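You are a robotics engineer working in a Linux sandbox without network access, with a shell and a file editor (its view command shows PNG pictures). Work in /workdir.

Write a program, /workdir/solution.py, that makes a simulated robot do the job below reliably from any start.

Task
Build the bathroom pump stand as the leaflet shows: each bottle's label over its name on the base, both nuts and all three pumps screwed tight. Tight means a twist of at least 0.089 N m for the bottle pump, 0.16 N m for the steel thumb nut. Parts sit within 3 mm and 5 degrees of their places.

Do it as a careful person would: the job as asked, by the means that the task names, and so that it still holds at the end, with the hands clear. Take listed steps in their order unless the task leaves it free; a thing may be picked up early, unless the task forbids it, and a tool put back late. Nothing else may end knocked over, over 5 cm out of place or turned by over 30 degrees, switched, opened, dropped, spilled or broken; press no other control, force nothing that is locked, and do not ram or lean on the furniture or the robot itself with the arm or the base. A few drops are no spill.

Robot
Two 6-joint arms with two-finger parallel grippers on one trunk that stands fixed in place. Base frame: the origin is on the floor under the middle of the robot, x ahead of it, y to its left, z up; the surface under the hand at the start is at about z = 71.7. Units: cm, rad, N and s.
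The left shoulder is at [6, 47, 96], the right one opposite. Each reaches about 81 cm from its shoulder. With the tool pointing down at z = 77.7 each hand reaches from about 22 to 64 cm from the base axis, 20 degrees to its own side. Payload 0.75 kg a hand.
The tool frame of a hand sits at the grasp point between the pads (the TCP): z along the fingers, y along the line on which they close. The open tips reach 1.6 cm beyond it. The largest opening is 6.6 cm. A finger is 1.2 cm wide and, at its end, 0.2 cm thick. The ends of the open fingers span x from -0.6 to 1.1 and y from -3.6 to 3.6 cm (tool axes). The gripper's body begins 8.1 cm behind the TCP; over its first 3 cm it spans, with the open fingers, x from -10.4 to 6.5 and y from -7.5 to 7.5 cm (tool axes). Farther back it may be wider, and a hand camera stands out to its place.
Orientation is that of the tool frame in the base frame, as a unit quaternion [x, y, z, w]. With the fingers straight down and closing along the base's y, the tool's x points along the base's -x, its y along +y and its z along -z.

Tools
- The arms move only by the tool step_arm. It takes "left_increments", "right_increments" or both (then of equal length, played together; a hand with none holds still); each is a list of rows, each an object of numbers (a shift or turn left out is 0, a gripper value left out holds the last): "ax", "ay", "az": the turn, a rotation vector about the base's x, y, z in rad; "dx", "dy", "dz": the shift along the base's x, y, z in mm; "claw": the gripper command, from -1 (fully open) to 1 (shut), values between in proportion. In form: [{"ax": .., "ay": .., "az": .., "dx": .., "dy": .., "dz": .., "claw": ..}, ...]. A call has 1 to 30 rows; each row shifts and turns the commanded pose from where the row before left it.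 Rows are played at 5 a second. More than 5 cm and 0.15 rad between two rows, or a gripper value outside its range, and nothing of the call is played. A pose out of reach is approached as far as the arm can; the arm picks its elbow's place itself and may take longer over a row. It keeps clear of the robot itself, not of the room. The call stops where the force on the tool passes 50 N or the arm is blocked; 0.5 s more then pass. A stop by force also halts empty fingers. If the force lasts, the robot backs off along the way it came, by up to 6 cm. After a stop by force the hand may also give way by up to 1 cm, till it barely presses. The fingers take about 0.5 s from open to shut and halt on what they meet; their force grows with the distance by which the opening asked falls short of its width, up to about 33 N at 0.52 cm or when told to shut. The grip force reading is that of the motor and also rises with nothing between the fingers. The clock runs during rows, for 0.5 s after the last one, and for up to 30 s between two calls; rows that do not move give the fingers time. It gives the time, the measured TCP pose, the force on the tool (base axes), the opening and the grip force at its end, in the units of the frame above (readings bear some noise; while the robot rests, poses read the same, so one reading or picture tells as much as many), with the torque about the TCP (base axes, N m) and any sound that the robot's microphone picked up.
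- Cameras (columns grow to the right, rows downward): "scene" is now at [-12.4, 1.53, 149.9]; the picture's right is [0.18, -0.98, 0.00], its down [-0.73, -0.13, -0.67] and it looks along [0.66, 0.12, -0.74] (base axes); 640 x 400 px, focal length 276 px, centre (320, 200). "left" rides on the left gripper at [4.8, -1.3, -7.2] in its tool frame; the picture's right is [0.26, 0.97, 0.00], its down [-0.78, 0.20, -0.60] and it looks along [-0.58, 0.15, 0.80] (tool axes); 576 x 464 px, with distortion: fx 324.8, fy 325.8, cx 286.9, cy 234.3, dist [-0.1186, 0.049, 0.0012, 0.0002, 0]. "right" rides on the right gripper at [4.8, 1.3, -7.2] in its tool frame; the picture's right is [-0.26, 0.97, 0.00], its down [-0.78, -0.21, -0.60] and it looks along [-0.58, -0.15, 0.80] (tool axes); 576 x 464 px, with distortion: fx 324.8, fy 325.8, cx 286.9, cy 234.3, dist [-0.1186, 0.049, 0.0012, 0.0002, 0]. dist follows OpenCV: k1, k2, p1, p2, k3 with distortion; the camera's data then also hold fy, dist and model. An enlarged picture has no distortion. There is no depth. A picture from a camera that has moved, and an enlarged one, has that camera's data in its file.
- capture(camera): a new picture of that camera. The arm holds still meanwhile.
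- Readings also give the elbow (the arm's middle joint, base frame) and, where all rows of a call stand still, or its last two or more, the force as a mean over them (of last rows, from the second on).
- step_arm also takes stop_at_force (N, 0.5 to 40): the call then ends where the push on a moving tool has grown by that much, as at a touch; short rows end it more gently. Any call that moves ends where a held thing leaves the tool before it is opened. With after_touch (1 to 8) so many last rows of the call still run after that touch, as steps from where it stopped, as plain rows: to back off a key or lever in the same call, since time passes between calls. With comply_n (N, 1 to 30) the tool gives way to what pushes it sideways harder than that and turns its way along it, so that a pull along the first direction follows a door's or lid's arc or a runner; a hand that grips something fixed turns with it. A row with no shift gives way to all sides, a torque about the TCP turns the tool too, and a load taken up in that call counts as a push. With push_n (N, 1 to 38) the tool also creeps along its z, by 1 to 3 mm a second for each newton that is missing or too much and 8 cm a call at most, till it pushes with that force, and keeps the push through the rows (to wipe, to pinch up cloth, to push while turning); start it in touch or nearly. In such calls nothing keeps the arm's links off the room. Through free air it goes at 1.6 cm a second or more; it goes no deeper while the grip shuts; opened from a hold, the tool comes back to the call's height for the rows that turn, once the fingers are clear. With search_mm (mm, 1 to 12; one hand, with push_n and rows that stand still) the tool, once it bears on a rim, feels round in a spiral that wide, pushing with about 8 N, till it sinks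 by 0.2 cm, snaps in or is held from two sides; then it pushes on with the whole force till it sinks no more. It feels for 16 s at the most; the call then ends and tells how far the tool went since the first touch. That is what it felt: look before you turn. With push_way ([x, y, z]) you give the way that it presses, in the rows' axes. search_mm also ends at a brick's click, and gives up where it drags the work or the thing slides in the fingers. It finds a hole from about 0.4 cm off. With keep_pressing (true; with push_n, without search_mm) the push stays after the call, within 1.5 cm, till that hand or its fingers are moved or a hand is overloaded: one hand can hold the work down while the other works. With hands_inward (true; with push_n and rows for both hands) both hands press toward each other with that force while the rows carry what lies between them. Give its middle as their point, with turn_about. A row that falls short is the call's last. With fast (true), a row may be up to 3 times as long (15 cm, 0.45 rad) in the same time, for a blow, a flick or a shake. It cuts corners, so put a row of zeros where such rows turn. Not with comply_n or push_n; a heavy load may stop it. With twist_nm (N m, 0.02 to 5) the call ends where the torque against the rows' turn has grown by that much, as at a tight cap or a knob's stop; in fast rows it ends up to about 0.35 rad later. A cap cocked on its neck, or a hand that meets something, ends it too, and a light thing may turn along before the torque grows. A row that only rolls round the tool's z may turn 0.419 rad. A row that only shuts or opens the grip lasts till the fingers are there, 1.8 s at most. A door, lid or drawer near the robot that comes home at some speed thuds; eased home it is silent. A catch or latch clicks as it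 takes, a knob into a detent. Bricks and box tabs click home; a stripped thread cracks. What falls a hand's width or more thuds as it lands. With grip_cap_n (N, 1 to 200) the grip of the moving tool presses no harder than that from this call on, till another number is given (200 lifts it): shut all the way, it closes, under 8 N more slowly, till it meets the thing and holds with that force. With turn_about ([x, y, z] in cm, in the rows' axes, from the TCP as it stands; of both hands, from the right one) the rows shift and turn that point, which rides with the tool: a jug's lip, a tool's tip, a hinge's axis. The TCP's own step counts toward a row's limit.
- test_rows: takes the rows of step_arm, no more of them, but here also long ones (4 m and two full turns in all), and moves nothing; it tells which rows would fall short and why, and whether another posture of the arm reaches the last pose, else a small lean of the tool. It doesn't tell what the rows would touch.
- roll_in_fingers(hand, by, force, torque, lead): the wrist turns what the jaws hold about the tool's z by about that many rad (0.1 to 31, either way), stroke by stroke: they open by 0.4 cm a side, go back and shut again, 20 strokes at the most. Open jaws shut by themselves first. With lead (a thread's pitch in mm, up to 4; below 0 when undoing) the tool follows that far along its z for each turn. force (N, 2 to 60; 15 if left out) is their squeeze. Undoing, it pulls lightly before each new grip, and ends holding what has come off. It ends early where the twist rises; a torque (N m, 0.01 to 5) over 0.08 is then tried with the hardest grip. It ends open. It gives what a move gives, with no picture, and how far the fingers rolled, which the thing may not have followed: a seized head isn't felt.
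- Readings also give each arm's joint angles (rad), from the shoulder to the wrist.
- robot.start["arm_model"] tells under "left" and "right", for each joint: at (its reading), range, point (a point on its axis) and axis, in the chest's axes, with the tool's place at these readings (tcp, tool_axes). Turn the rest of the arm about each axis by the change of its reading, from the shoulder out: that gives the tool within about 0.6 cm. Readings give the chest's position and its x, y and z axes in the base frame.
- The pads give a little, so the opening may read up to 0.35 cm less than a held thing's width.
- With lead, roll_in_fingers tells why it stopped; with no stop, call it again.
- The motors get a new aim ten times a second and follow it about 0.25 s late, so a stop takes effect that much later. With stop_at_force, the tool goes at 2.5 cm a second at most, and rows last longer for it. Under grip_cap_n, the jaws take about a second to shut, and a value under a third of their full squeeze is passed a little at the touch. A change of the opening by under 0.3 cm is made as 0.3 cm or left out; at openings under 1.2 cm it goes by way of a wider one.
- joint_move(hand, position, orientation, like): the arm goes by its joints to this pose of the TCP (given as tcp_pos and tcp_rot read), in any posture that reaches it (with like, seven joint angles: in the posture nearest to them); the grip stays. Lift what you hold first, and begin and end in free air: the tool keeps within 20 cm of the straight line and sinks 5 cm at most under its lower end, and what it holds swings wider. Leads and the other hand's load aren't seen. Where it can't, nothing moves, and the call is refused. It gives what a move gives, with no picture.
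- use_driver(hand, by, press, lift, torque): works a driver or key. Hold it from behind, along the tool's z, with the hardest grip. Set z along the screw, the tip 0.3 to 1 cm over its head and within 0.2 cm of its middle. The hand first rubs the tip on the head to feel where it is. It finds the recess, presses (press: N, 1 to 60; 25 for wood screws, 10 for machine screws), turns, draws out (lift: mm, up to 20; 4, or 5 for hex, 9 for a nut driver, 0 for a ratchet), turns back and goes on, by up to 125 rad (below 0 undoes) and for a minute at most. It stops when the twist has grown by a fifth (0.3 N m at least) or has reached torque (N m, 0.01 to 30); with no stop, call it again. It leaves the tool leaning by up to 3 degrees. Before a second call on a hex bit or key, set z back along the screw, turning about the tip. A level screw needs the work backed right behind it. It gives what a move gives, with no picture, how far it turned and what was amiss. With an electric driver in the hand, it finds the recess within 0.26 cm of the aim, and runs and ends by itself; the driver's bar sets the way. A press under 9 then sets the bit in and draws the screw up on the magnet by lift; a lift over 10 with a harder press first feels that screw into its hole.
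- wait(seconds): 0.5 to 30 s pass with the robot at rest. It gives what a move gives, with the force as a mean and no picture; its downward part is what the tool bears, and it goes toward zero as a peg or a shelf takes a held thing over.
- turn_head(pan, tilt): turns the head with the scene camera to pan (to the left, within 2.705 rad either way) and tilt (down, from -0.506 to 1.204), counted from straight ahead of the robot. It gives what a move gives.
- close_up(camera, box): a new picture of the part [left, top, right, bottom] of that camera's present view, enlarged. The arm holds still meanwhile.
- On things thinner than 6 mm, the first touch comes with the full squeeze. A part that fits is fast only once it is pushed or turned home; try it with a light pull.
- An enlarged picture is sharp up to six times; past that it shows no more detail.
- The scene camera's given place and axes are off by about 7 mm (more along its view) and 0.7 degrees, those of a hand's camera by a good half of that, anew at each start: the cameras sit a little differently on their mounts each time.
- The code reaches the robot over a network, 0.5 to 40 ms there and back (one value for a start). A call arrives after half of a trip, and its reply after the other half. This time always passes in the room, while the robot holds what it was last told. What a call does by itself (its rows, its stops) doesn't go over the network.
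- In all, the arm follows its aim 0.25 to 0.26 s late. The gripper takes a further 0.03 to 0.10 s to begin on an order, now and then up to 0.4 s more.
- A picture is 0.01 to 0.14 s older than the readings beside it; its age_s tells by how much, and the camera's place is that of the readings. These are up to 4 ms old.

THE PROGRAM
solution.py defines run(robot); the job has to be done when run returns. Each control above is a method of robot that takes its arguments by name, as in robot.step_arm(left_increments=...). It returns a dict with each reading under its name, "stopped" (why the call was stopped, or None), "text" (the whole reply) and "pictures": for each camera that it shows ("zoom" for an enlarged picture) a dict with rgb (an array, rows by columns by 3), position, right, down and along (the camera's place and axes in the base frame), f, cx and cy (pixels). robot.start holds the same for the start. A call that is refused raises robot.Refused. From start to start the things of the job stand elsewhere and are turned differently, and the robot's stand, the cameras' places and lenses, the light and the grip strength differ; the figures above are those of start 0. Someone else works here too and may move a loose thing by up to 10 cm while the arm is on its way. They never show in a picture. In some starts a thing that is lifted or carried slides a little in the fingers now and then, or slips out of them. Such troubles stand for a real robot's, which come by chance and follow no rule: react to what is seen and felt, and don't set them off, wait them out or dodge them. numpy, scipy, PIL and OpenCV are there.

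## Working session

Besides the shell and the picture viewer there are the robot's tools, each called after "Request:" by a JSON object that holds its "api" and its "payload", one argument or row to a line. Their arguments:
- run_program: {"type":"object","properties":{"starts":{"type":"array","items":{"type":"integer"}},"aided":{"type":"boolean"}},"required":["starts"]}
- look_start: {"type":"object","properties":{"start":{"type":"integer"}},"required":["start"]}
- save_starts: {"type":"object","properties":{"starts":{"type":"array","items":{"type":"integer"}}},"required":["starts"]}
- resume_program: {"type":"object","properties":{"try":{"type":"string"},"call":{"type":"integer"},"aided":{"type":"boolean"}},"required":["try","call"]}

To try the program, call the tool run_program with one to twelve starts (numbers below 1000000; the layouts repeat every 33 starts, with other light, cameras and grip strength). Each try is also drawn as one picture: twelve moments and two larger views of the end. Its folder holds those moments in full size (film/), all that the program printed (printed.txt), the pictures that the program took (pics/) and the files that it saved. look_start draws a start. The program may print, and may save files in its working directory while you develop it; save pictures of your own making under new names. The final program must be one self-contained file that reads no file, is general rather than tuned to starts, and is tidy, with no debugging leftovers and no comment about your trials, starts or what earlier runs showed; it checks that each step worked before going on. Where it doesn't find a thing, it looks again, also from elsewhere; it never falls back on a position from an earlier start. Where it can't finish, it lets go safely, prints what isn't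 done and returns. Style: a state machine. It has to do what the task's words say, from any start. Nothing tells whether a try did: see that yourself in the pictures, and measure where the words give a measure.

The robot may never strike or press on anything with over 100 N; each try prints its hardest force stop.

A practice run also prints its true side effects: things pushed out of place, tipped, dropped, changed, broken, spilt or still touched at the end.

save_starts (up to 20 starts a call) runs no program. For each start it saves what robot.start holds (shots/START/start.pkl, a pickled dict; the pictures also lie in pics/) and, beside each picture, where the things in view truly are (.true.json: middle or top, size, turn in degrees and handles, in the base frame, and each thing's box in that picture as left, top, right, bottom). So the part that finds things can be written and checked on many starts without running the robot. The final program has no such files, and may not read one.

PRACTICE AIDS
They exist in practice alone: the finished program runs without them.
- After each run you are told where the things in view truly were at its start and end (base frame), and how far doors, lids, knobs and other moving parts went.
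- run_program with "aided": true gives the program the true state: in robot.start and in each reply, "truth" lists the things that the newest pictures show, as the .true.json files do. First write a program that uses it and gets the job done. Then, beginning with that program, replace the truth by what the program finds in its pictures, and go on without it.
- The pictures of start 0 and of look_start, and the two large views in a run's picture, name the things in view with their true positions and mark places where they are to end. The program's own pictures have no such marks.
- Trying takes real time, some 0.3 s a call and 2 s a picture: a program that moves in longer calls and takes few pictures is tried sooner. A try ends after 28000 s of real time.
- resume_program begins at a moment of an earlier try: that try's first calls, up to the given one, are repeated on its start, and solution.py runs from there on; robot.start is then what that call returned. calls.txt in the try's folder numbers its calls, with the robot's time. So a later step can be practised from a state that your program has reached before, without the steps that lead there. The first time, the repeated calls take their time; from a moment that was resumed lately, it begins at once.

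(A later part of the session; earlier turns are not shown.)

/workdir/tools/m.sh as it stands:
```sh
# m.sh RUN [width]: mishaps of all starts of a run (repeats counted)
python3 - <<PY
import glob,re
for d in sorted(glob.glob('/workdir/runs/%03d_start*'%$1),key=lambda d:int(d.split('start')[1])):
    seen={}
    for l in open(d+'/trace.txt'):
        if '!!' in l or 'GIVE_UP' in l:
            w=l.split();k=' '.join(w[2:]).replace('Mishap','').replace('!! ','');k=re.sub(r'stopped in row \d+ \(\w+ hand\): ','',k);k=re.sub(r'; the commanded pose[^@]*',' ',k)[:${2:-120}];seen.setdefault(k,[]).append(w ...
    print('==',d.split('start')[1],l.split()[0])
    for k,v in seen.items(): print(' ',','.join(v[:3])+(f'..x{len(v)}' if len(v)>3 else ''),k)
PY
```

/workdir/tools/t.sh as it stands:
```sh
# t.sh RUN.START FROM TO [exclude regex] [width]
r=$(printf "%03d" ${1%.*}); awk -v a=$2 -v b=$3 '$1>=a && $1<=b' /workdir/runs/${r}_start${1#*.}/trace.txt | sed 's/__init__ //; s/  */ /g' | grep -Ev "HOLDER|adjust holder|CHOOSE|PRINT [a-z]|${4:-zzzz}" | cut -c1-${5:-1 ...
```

```bash
cd /workdir; sh tools/m.sh 45; python3 tools/tq.py 45 | awk '{if ($NF<22 || $5!="T") print}' | head -30; sh tools/t.sh 45.27 230 300 'fit<|lower|twist|steer|press' 200
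```

```text
== 20 1103
== 21 1147
== 22 1112
== 23 1181
  121 RELEASE conditioner ('the arm has no straight way to its aim') @ line<pass_through<release
  759,773 GRIP pump1 ('the hand is held back') @ steer<reach<grip
  761 RECOVER pump1 ('the hand is held back') @ take_stock<follow<glide<_travel<park<recover
== 24 1104
== 25 730
  635,647,678..x4 EXAMINE nut1 ("the nut isn't where it was thought") @ examine
  729 GIVE_UP -
== 26 1120
== 27 275
  274 GIVE_UP -
== 28 1164
== 29 1199
  477 GRASP nut0 ("the nut isn't where it was") @ grasp
  787 TURN pump1 ("the fingers didn't close on the pump") @ turn
  890 SEAT pump2 ("the pump doesn't go in") @ seat
== 30 1173
  68 EXAMINE pump2 ("the pump isn't where it was thought") @ examine
  886 SEAT pump2 ("the pump doesn't go in") @ seat
== 31 1065
22 747 pump0 12.8 T grip19.7 i0.12 basenan slipnan | -3 5 2 10 4 13 10 23 20
22 1089 pump2 12.8 T grip19.1 i0.10 basenan slipnan | 21 21
24 888 pump1 12.6 T grip18.9 i0.10 basenan slipnan | 0 6 2 1 2 15 14 18 21
25 332 nut0 11.0 F grip32.2 i0.08 basenan slipnan | 7 5 2 12 14 12 11 11 13
 231 278 see_stand (45.23,6.06,72.28 y125.3 t0.0) drift[-0.06 0.13 -0.02] -0.05 
 235 283 RELEASE conditioner
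 240 287 see_stand (45.24,6.05,72.28 y125.3 t0.0) drift[-0.05 0.12 -0.03] -0.06 
 240 287 fit_mounted conditioner (-0.03,-0.11,0.72 y-0.6 t0.4) 
 240 287 REVIEW conditioner
 248 287 find leaflet(79,15) holder(56,-31) base(45,6) plate(62,7) nut0(54,-10) nut1(40,-42) pump0(40,-26) pump1(35,-39) pump2(62,-38) 
 248 287 find leaflet(79,15) holder(56,-31) base(45,6) plate(62,7) nut0(54,-10) nut1(40,-42) pump0(40,-26) pump1(35,-39) pump2(62,-38) 
 248 287 route plate None 
 248 287 blockers plate: [] 
 248 287 route plate bold None 
 248 287 blockers plate: [] 
 249 292 REVIEW -
 257 292 find leaflet(79,15) holder(56,-31) base(45,6) plate? nut0(54,-10) nut1(40,-42) pump0(40,-26) pump1(35,-39) pump2(62,-38) 
 257 292 find leaflet(79,15) holder(56,-31) base(45,6) plate(62,7) nut0(54,-10) nut1(40,-42) pump0(40,-26) pump1(35,-39) pump2(62,-38) 
 257 292 EXAMINE plate
 261 298 find leaflet(79,15) holder(56,-31) base(45,6) plate(62,7) nut0(54,-10) nut1(40,-42) pump0(40,-26) pump1(35,-39) pump2(62,-38) 
 261 298 find leaflet(79,15) holder(56,-31) base(45,6) plate(62,7) nut0(54,-10) nut1(40,-42) pump0(40,-26) pump1(35,-39) pump2(62,-38) 
 261 298 examine plate (61.67,7.34,73.73 y84.5 t0.2) w0.00 frontTrue 
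 261 298 route plate None 
 261 298 blockers plate: [] 
 261 298 route plate bold None 
 261 298 blockers plate: [] 
 262 302 REVIEW -
 270 302 find leaflet(79,15) holder(56,-31) base(45,6) plate? nut0(54,-10) nut1(40,-42) pump0(40,-26) pump1(35,-39) pump2(62,-38) 
 270 302 find leaflet(79,15) holder(56,-31) base(45,6) plate(63,8) nut0(54,-10) nut1(40,-42) pump0(40,-26) pump1(35,-39) pump2(62,-38) 
 270 302 EXAMINE plate
 274 308 find leaflet(79,15) holder(56,-31) base(45,6) plate(61,1) nut0(54,-10) nut1(40,-42) pump0(40,-26) pump1(35,-39) pump2(62,-38) 
 274 308 find leaflet(79,15) holder(56,-31) base(45,6) plate(61,1) nut0(54,-10) nut1(40,-42) pump0(40,-26) pump1(35,-39) pump2(62,-38) 
 274 308 examine plate (61.08,1.11,73.83 y84.6 t0.3) w0.00 frontTrue 
 274 308 route plate None 
 274 308 blockers plate: [] 
 274 308 route plate bold None 
 274 308 blockers plate: [] 
 274 308 GIVE_UP -
 274 308 FINISH -
 275 315 PRINT Not done: the plate isn't in place; the nut isn't in place; the nut isn't in place; the pump isn't in place; the pump isn't in place; the pump isn't in place
```

View /workdir/runs/045_start27/film.png

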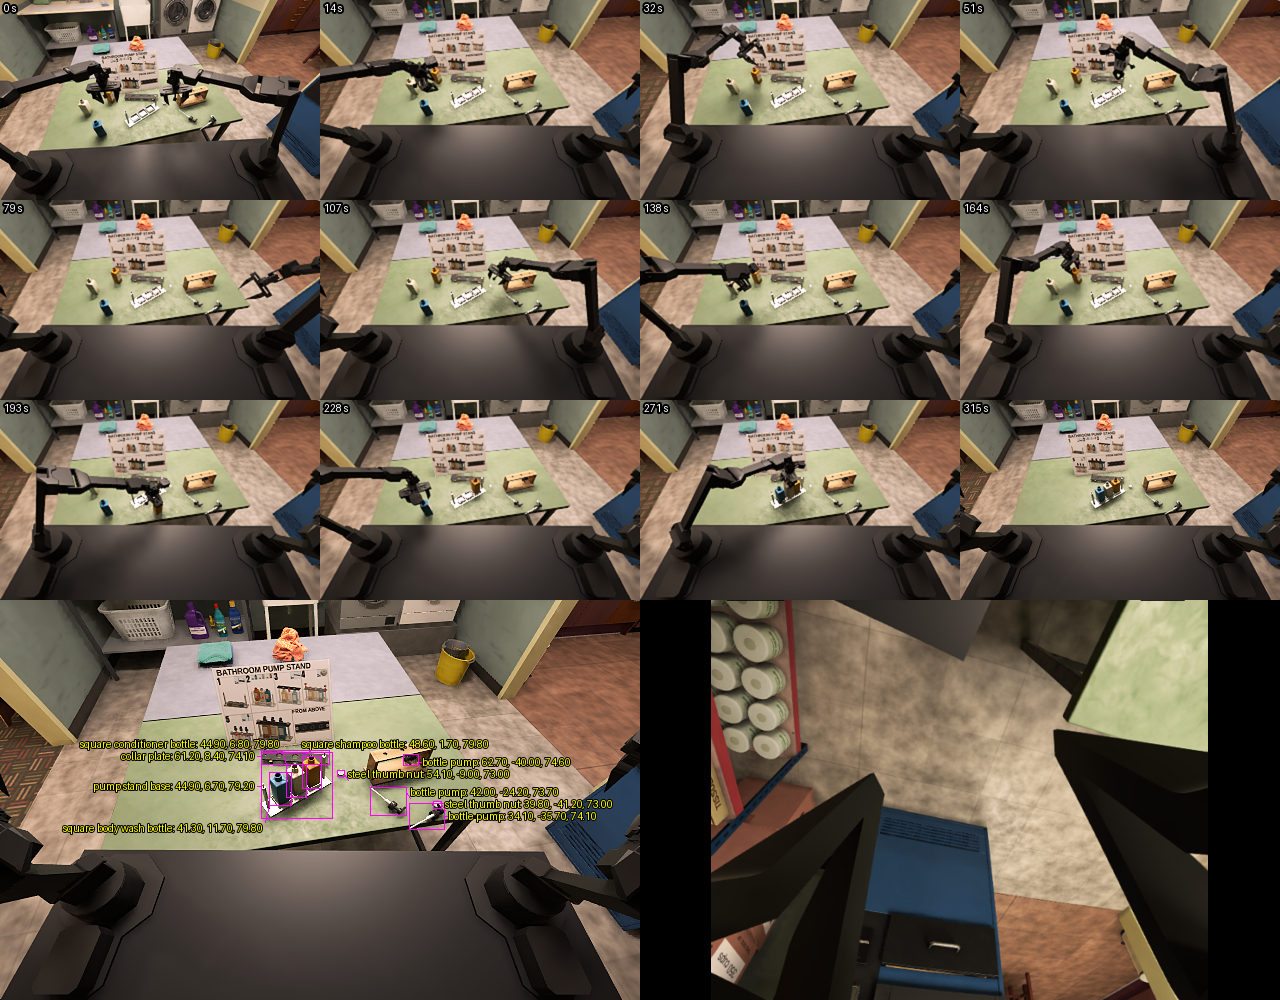

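```bash
cd /workdir && cat src/g_plan.py
```

```text
# ---------------------------------------------------------------------------------------------
# Planning grasps and ways
# ---------------------------------------------------------------------------------------------

FREE, TIGHT = 2.0, 0.15
PARK = np.array([-0.9, -0.6, 2.05, 0.0, 1.7, 0.0])
TIP_CORNERS = np.c_[box_corners((-0.15, -0.65, 1.0), (0.87, 0.65, 1.6)), np.ones(8)]
PALM_CORNERS = np.c_[PALM.corners, np.ones(32)]
# The play that the joints need for aiming a part at the stand.
STAND_PLAY = np.array([0.05, 0.07, 0.15, 0.05, 0.05, 0.08, 0.03])
# How far a thing is lifted straight up to come free of the stand.
DRAW = {"bottle": 3.0, "plate": 3.2, "nut": 1.6, "pump": 11.3, "holder": 0.8}

# A grasp: the tool's pose in the thing's frame, the width between the pads, and if it suits the stand.
Grasp = collections.namedtuple("Grasp", "tool width cost mounts", defaults=(0.0, True))
Load = collections.namedtuple("Load", "thing grasp body origin")
# A visit takes or leaves a thing at a pose. Its two ways are shifts that lead out to free air.
Visit = collections.namedtuple("Visit", "arm grasp where slot opening empty_way loaded_way cost")


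def pinches(point, width, depth, closings, leans, cost=0.0, pad=PAD_X, cant=0.0):
    """Grasps round a point, closing across the thing's z and leaning about the line of closing."""
    return [Grasp(pose(point) @ turn_z(2 * PI * k / closings) @ turn_x(cant) @ turn_y(PI + lean)
                  @ shift(-pad, 0, -depth), width, cost + 0.8 * abs(lean) + 12 * abs(cant))
            for k in range(closings) for lean in sorted({s * rad(a) for a in leans for s in (-1, 1)})]


@functools.lru_cache(None)
def grasps_of(name):
    """The grasps of a kind of thing in which the fingers touch it with their pads alone."""
    if name == "bottle":
        found = (pinches((0, 0, 10.2), 2 * BOTTLE_HALF, 0.7, 4, (0, 20, 45, 65, 90))
                 + pinches((0, 0, 12.6), 2 * NECK_RADIUS, 1.0, 24, (0, 20, 40, 55), 0.6))
        found += [grasp._replace(mounts=False) for z, cost in ((6, 1), (2.5, 2))
                  for grasp in pinches((0, 0, z), 2 * BOTTLE_HALF, 0.7, 4, (45, 65, 90, 115, 135), cost)]
    elif name == "plate":
        found = [grasp for x in (0, -3.1, 3.1, -6, 6) for cant in (0, -0.13, 0.13, -0.26, 0.26)
                 for grasp in pinches((x, 0, 0.25), 4.8, 1.1 - 2.4 * abs(cant), 2, (0, 15, 30, 42), 0.4 * abs(x), cant=cant)]
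        found += [grasp for x in (0, -3.1, 3.1) for grasp in pinches((x, 0, 0.4), 4.8, 1.37, 2, (0,), 4 + abs(x))]
    elif name == "holder":
        found = [grasp for x in (0, -2, 2, -4, 4) for cant in (0, -0.15, 0.15)
                 for grasp in pinches((x, 0, 10.3), 5.0, 0.7 - 2.5 * abs(cant), 2, (0, 15, 30, 45), 0.6 * abs(x), cant=cant)]
        found += [grasp for x in (-10.65, 10.65) for grasp in pinches((x, 0, 5), 5.0, 0.7, 2, (60, 90, 120), 2)
                  if grasp.tool[0, 2] * x < 0]
    elif name == "nut":
        found = (pinches((0, 0, 0.9), 2 * NUT_RADIUS, 1.0, 24, (0,), pad=0)
                 + pinches((0, 0, 0.95), 2 * NUT_RADIUS, 1.1, 24, (20, 40, 55), 0.3))
        found += [grasp._replace(mounts=False) for grasp in pinches((0, 0, 0.6), 2 * NUT_RADIUS, 1.2, 12, (140, 180))]
    else:
        found = pinches((0, 0, 0.8), 2 * COLLAR_RADIUS, 1.0, 24, (105, 120, 140), -1)
        for z, width, cost in ((-1.25, 1.12, 1), (-4.5, 0.44, 3), (-8, 0.44, 4)):
            found += pinches((0, 0, z), width, 1.0, 24, (40, 65, 90, 115, 140), cost)
        found += [Grasp(turn @ shift(1.15, 0, 0.8) @ turn_y(-PI / 2) @ turn_z(s * PI / 2) @ shift(-PAD_X, 0, -1.2),
                        COLLAR_TOP, 3.5) for turn in turned(EYE, 2 * PI, PI / 12) for s in (-1, 1)]
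        found = [grasp._replace(mounts=False) for grasp in found]
        found += pinches((0, 0, 0.8), 2 * COLLAR_RADIUS, 1.0, 24, (30, 45, 60, 75, 90), -0.4)
    body = KINDS[name].shape.solid
    return [g for g in found if fingers_solid(round(g.width + 0.5, 1)).at(g.tool).gap(body, 0.3) > 0.12]


class Planner:
    def __init__(self, arms, world):
        self.arms, self.world = arms, world

    def room(self, arm, q, opening, obstacles, limit=FREE, load=None, floor=None):
        """The least room round the hand, the forearm and the load, up to a limit."""
        parts = list(zip(arm.parts(q, opening), (0, 0.6, 0.8)))
        if load:
            parts.append((load.body.at(arm.forward(q) @ inv(load.grasp.tool)), 0))
        for part, margin in parts:
            height = part.low[2] - margin - (self.world.table if floor is None else floor)
            limit = min(limit, height if height < TIGHT else max(1, height - 1))
            for obstacle in obstacles:
                limit = min(limit, part.gap(obstacle, max(limit, 0) + margin + 0.01) - margin)
        return limit

    def _walk(self, arm, tool, offsets, opening, obstacles, floor, least, carried):
        """Yields for one shift of the hand after another its room, and if all is free there, till it is barred."""
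        joints = arm.inverse(np.array([pose(offset) @ tool for offset in offsets]))
        for offset, q, usable in zip(offsets, joints, arm.passable(joints) & (arm.slack(joints).min(1) > least - 0.12)):
            room = free = self.room(arm, q, opening, obstacles, floor=floor) if usable else -np.inf
            if room < least:
                return
            if carried:
                solid = carried[0].at(pose(offset))
                gaps = np.array([solid.gap(obstacle, FREE) for obstacle in obstacles])
                if (gaps < carried[1]).any():
                    return
                free = min(room, gaps.min(), solid.low[2] - floor - 1)
            yield room, free >= FREE

    def way_out(self, arm, tool, opening, obstacles, floor, least=TIGHT, lift=0.0, carried=None):
        """The shifts that lead the hand up by lift and on to free air, with their cost; or None.

        carried is the solid in the hand, with the gap that it has to keep from each obstacle.
        """
        setting = opening, obstacles, floor, least
        rise = spaced((0, 0, 0), UP * lift, 0.4 if lift < 1 else 1.2)
        rooms = [room for room, _ in self._walk(arm, tool, rise, *setting, carried if lift < 1 else None)]
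        if len(rooms) < len(rise):
            return None
        back, home = -tool[:3, 2], unit((arm.shoulder - tool[:3, 3]) * (1, 1, 0))
        directions = [(0, UP), (0.3, back)] if carried else [(0, back), (0.3, UP)]
        directions.append((0.5, unit(UP + 0.5 * home)))
        if carried or least < 0:
            level = [turn_z(angle)[:3, :3] @ home for angle in rad([0, 30, -30, 60, -60, 90, -90, 135, -135, 180])]
            directions += [(0.8, way) for way in level] + [(1.0, unit(way + 0.7 * UP)) for way in level]
        best = None
        for extra, direction in directions:
            offsets = rise[-1] + np.outer((0.5, 1, 1.6, 2.3, *np.arange(3, 24, 1.3)), direction)
            tightest = min(rooms)
            for offset, (room, free) in zip(offsets, self._walk(arm, tool, offsets, *setting, carried)):
                tightest = min(tightest, room)
                cost = extra + 3 * max(0, 1 - tightest) ** 2 + 0.02 * norm(offset)
                if best and cost > best[1] - 0.1:
                    break
                if free:
                    best = ([rise[-1], offset] if lift else [offset]), cost
                    break
        return best

    def visit(self, arm, thing, grasp, where, slot=None, bold=False):
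        """How the arm gets to and from the thing at this pose, or None. Bold, it may nudge small parts."""
        tool, solid = where @ grasp.tool, self.world.body(thing).at(where)
        small = [t for t in self.world.nuts + self.world.pumps if bold and t.slot is None]
        others, floor = self.world.solids(thing, *small), min(self.world.table, solid.low[2])
        q, least = arm.inverse(tool), 0 if bold else TIGHT
        openings = [min(FULL_OPENING, grasp.width + play) for play in (2.2, 1.4, 0.8)]
        rooms = [self.room(arm, q, opening, others + [solid], floor=floor) for opening in openings]
        opening = openings[int(np.argmax(rooms))]
        empty = max(rooms) >= least and self.way_out(arm, tool, opening, others + [solid], floor, least)
        if not empty:
            return None
        if self.world.on_stand(where):
            lifts, gaps = [DRAW[thing.kind.name]], 0.6
        else:
            lifts, gaps = [0.8, 0], np.array([solid.gap(other, 0.5) for other in others]) - (0.3 if bold else 0.06)
        for extra, lift in enumerate(lifts):
            loaded = self.way_out(arm, tool, grasp.width, others, floor, least, lift, (solid, gaps))
            if loaded:
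                return Visit(arm, grasp, where, slot, opening, empty[0], loaded[0], empty[1] + loaded[1] + extra)
        return None

    def _strains(self, poses, grasps, lift):
        """For each pose, and each grasp by each arm, the strain of being there and a little above."""
        tools, widths, costs, mounts = (np.array(column) for column in zip(*grasps))
        result = np.full((len(poses), len(self.arms), len(grasps)), np.inf)
        for row, where in zip(result, poses):
            placed = where @ tools
            tips = (placed[:, 2] @ TIP_CORNERS.T).min(1) - np.abs(placed[:, 2, 1]) * widths / 2
            fits = np.minimum(tips, (placed[:, 2] @ PALM_CORNERS.T).min(1) - 0.6) > self.world.table - 0.1
            play = STAND_PLAY if self.world.on_stand(where) else 0.03
            if self.world.on_stand(where):
                fits &= mounts
            both = np.array([placed[fits], shift(z=lift) @ placed[fits]])
            for cells, arm in zip(row, self.arms):
                cells[fits] = arm.strain(arm.inverse(both), play).max(0) + costs[fits]
        return result.reshape(len(poses), -1)

    def can_take(self, thing):
        grasps = grasps_of(thing.kind.name)
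        strains = self._strains([thing.pose], grasps, 0.8)[0]
        hands = list(itertools.product(self.arms, grasps))
        return any(self.visit(hands[k][0], thing, hands[k][1], thing.pose) for k in strains.argsort() if strains[k] < 20)

    def blockers(self, thing):
        """The loose things that have to go before this one can be taken, the nearest first."""
        movable = self.world.loose + [self.world.holder]
        gaps = {t: thing.solid.gap(t.solid, 18) for t in movable if t.solid and t is not thing}
        result = sorted((t for t in gaps if gaps[t] < 18), key=lambda t: (t is not self.world.holder, -gaps[t]))
        for spared in [None] + result:
            with self.world.supposing(gone=[t for t in result if t is not spared]):
                free = self.can_take(thing)
            if free:
                result = [t for t in result if t is not spared]
            elif spared is None:
                return []
        return sorted(result, key=gaps.get)

    def route(self, thing, bearer=None, aside=None, bold=False):
        """The first two visits of the easiest way to bring a thing to its slot, or None.

        It may be put down and taken anew twice on its way. bearer is the arm that already holds
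        it. With aside it first has to go to a place on the table that this function accepts.
        """
        grasps = grasps_of(thing.kind.name) + ([bearer.load.grasp] if bearer else [])
        hands = list(itertools.product(self.arms, grasps))
        slots, extra = self.world.slots(thing)
        poses = [[thing.pose], None, [self.world.base.pose @ slot for slot in slots]]
        costs = [self._strains(poses[0], grasps, 0.8), None,
                 self._strains(poses[2], grasps, DRAW[thing.kind.name] + 1) + np.c_[extra]]
        known, accepted = {}, {}
        if bearer:
            costs[0][0] = [0 if arm is bearer and grasp is bearer.load.grasp else np.inf for arm, grasp in hands]
            known[0, 0, costs[0].argmin()] = None
        for stages in ([0, 1, 2], [0, 1]) if aside else ([0, 2], [0, 1, 2], [0, 1, 1, 2]):
            if 1 in stages and poses[1] is None:
                poses[1], extra = self.world.spots(thing, bearer.load.origin if bearer else thing.pose)
                if not poses[1] or not (bearer or bold or self.can_take(thing)):
                    return None
                costs[1] = self._strains(poses[1], grasps, 3.0) + np.c_[extra]
            shared = np.flatnonzero(sum(np.isfinite(costs[stage]).any(0) for stage in stages) > 1)
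            tables = [None if table is None else table[:, shared] for table in costs]
            for _ in range(1200 if len(shared) else 0):
                chain = [(stages[layer], row, k) for layer, row, k in cheapest_chain([tables[s] for s in stages])]
                fresh = [key for key in chain if (*key[:2], shared[key[2]]) not in known]
                if not chain or len(accepted) > 40:
                    break
                if fresh:
                    stage, row, k = min(fresh, key=lambda key: key[0] == 1)
                    arm, grasp = hands[shared[k]]
                    visit = known[stage, row, shared[k]] = self.visit(
                        arm, thing, grasp, poses[stage][row], slots[row] if stage == 2 else None, bold)
                    tables[stage][row, k] += 0.7 * visit.cost - 0.5 if visit else np.inf
                    costs[stage][row, shared[k]] = tables[stage][row, k]
                    continue
                row = chain[1][1]
                if not aside or accepted.setdefault(row, aside(poses[1][row])):
                    return [known[stage, row, shared[k]] for stage, row, k in chain[:2]]
                apart = norm((np.array(poses[1]) - poses[1][row]) * (8, 8, 8, 1), axis=(1, 2))
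                for table in (tables[1], costs[1]):
                    table += np.c_[np.where(apart > 0, 1.5 * np.exp(-apart / 10), np.inf)]
        return None

    def escape(self, arm):
        """The shifts that lead from where the hand is to free air without getting tighter, or None."""
        tool, load = arm.tool, arm.load
        others = self.world.solids(load and load.thing)
        least = min(-0.1, self.room(arm, arm.q, arm.opening, others) - 0.2)
        lift, carried = 0, None
        if load:
            where = tool @ inv(load.grasp.tool)
            solid = load.body.at(where)
            carried = solid, np.array([solid.gap(other, 0.5) for other in others]) - 0.2
            if self.world.on_stand(where):
                seat = self.world.base.pose @ self.world.slots(load.thing)[0][0]
                lift = max(1, seat[2, 3] + DRAW[load.thing.kind.name] - where[2, 3])
        found = self.way_out(arm, tool, arm.opening, others, self.world.table, least, lift, carried)
        return found and found[0]

    def travel(self, arm, goal, margin=4.0):
        """Joint angles, from the arm's own to the goal, between which it can glide, or None."""
        obstacles, opening = self.world.solids(arm.load and arm.load.thing), arm.opening
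        ends = [arm.q, goal]
        places = [arm.forward(q)[:3, 3] for q in ends]
        rooms = [self.room(arm, q, opening, obstacles, margin, arm.load) - 0.4 for q in ends]

        def roomy(q):
            place = arm.forward(q)[:3, 3]
            need = min(margin, *(room + 0.12 * norm(place - end) for room, end in zip(rooms, places)))
            return self.room(arm, q, opening, obstacles, need, arm.load) >= need

        vias = [arm.solve(shift(z=z) @ arm.forward(q)) for q in ends for z in (4, 10)]
        for q, share in itertools.product(ends + [np.mean(ends, 0)], (0.2, 0.5, 1)):
            vias.append(q + share * (np.array([0, -0.45, 1.7, 0, 0, 0]) - q) * (0, 1, 1, 0, 0, 0))
        vias += [np.r_[q[0], -0.45, 1.7, 0, 1.5, q[5] / 2] for q in ends]
        scatter = np.random.default_rng(0).normal(size=(90, 6)) * np.outer(np.linspace(0.05, 0.3, 90), (1, 1, 1, 2, 2, 2))
        nodes, least = list(ends), np.minimum(arm.slack(arm.q), 0) - 0.05

        @functools.lru_cache(None)
        def open_between(a, b):
            path = arm.sweep(nodes[a], nodes[b], 2.0, 0.12)[:-1]
            return all((arm.slack(q) > least).all() and roomy(q) for k in (0, 2, 1, 3) for q in path[k::4])

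        for batch in (vias, np.vstack([q + scatter for q in ends])):
            nodes += [q for q in batch if q is not None and (arm.slack(q) > 0).all() and roomy(q)]
            scaled = np.array(nodes) * (1.5, 1.5, 1, 0.6, 0.6, 0.5)
            path = shortest_open_path(0.3 + norm(scaled[:, None] - scaled, axis=2), open_between)
            if path:
                return [nodes[k] for k in path]
        return None

    def stroke(self, thing, thread, turns, rise):
        """The best grip from above for one of these clockwise turns of a mounted thing, or None.

        Gives a visit, and the least and the most turn that the hand can make from it.
        """
        angles, options, opening = np.arange(-59, 60) * 0.1, [], thread.width + 1.4
        swings = np.array([nudged(thing.pose, np.r_[0, 0, 0, -angle * UP]) for angle in angles])
        for arm, closing, lean in itertools.product(self.arms, thread.closings, rad([0, -7, 7, -14, 14, -22, 22])):
            tool = shift(z=thread.height - 1) @ turn_z(closing) @ turn_y(PI + lean) @ shift(-PAD_X, 0, -1)
            joints = arm.inverse(swings @ tool)
            strain = np.maximum(arm.strain(joints), arm.strain(arm.inverse(shift(z=rise) @ swings @ tool)))
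            if np.isfinite(strain[59]):
                barred = ~np.isfinite(strain) | ~(np.abs(joints - joints[59])[:, 5] < np.abs(angles) + 0.5)
                span = [way * 0.1 * (np.argmax(np.r_[barred[59::way], True]) - 1) for way in (-1, 1)]
                for turn, angle in zip(turns, np.clip(turns, *span)):
                    cost = (25 * abs(lean) + abs(turn - angle) + 0.1 * abs(turn) + strain[59 + int(5 * angle)]
                            + 0.5 * norm(arm.q[:3] - joints[59, :3]))
                    if abs(angle) >= min(0.45, abs(turn)):
                        options.append((cost, arm, Grasp(tool, thread.width), angle, span))
        for _, arm, grasp, angle, span in sorted(options, key=lambda option: option[0])[:12]:
            ways = [self.way_out(arm, swings[k] @ grasp.tool, opening, obstacles, self.world.table)
                    for k, obstacles in ((59, self.world.solids()), (59 + int(10 * angle), self.world.solids(thing)))]
            if all(ways):
                return Visit(arm, grasp, thing.pose, thing.slot, opening, ways[0][0], [rise * UP], 0), span
        return None

    def viewpoint(self, arm, points, distance, others, wish, margin=3.0):
        """Joint angles from which the hand's camera sees these points well, or None.

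        wish gives a cost for each direction toward the camera and each posture.
        """
        middle = points.mean(0)
        sights = np.array([pose(middle) @ turn_z(azimuth) @ turn_y(PI + tilt) @ shift(z=-distance * farther)
                           for farther in (1, 1.3, 1.7) for tilt in rad([14, 30, 46, 60, 70])
                           for azimuth in np.arange(12) * PI / 6 + 6 * tilt])
        eyes = sights[:, :3, 3]
        rolls = np.array([roll @ turn_x(-0.31) @ inv(arm.camera_mount) for roll in turned(EYE, 2 * PI, PI / 8)])
        joints = arm.inverse(sights[:, None] @ rolls)
        moves = np.abs(joints - arm.q) @ (0.3, 0.3, 0.3, 0.15, 0.15, 0.12)
        costs = (0.5 * arm.strain(joints) + np.nan_to_num(moves + wish(unit(eyes - middle)[:, None], joints))
                 + 2.5 * (norm(eyes - middle, axis=1, keepdims=True) / distance - 1))
        obstacles, tested = self.world.solids(), set()
        for _ in range(600):
            row, column = np.unravel_index(costs.argmin(), costs.shape)
            if costs[row, column] > 30:
                break
            if row not in tested:
                tested.add(row)
                hidden = np.any([solid.hides(points, eyes[row]) for solid in others], 0).mean()
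                costs[row] += 6 * hidden if hidden < 0.85 else np.inf
            elif self.room(arm, joints[row, column], arm.opening, obstacles, margin) < margin:
                costs[row, column] = np.inf
            else:
                return joints[row, column]
        return None


def cheapest_chain(tables):
    """Picks a row in each table of costs, and a column that each table shares with the next.

    Gives (table, row, column) for both ends of each such link, or nothing if every chain is barred.
    """
    totals, links = np.zeros(len(tables[0])), []
    for before, after in zip(tables, tables[1:]):
        leaving = totals[:, None] + before
        arriving = leaving.min(0) + after
        totals = arriving.min(1)
        links.append((leaving.argmin(0), arriving.argmin(1)))
    row, chain = totals.argmin(), []
    if not np.isfinite(totals[row]):
        return []
    for layer, (sources, columns) in reversed(list(enumerate(links))):
        column = columns[row]
        chain = [(layer, sources[column], column), (layer + 1, row, column)] + chain
        row = sources[column]
    return chain


def shortest_open_path(lengths, is_open):
    """The shortest chain of open links from node 0 to node 1, or None."""
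    for _ in range(900):
        totals, before = dijkstra(lengths, indices=0, return_predecessors=True)
        if np.isinf(totals[1]):
            break
        path = [1]
        while path[0]:
            path.insert(0, before[path[0]])
        shut = next((link for link in sorted(zip(path, path[1:]), key=min) if not is_open(*link)), None)
        if not shut:
            return path
        lengths[shut] = np.inf
    return None
```

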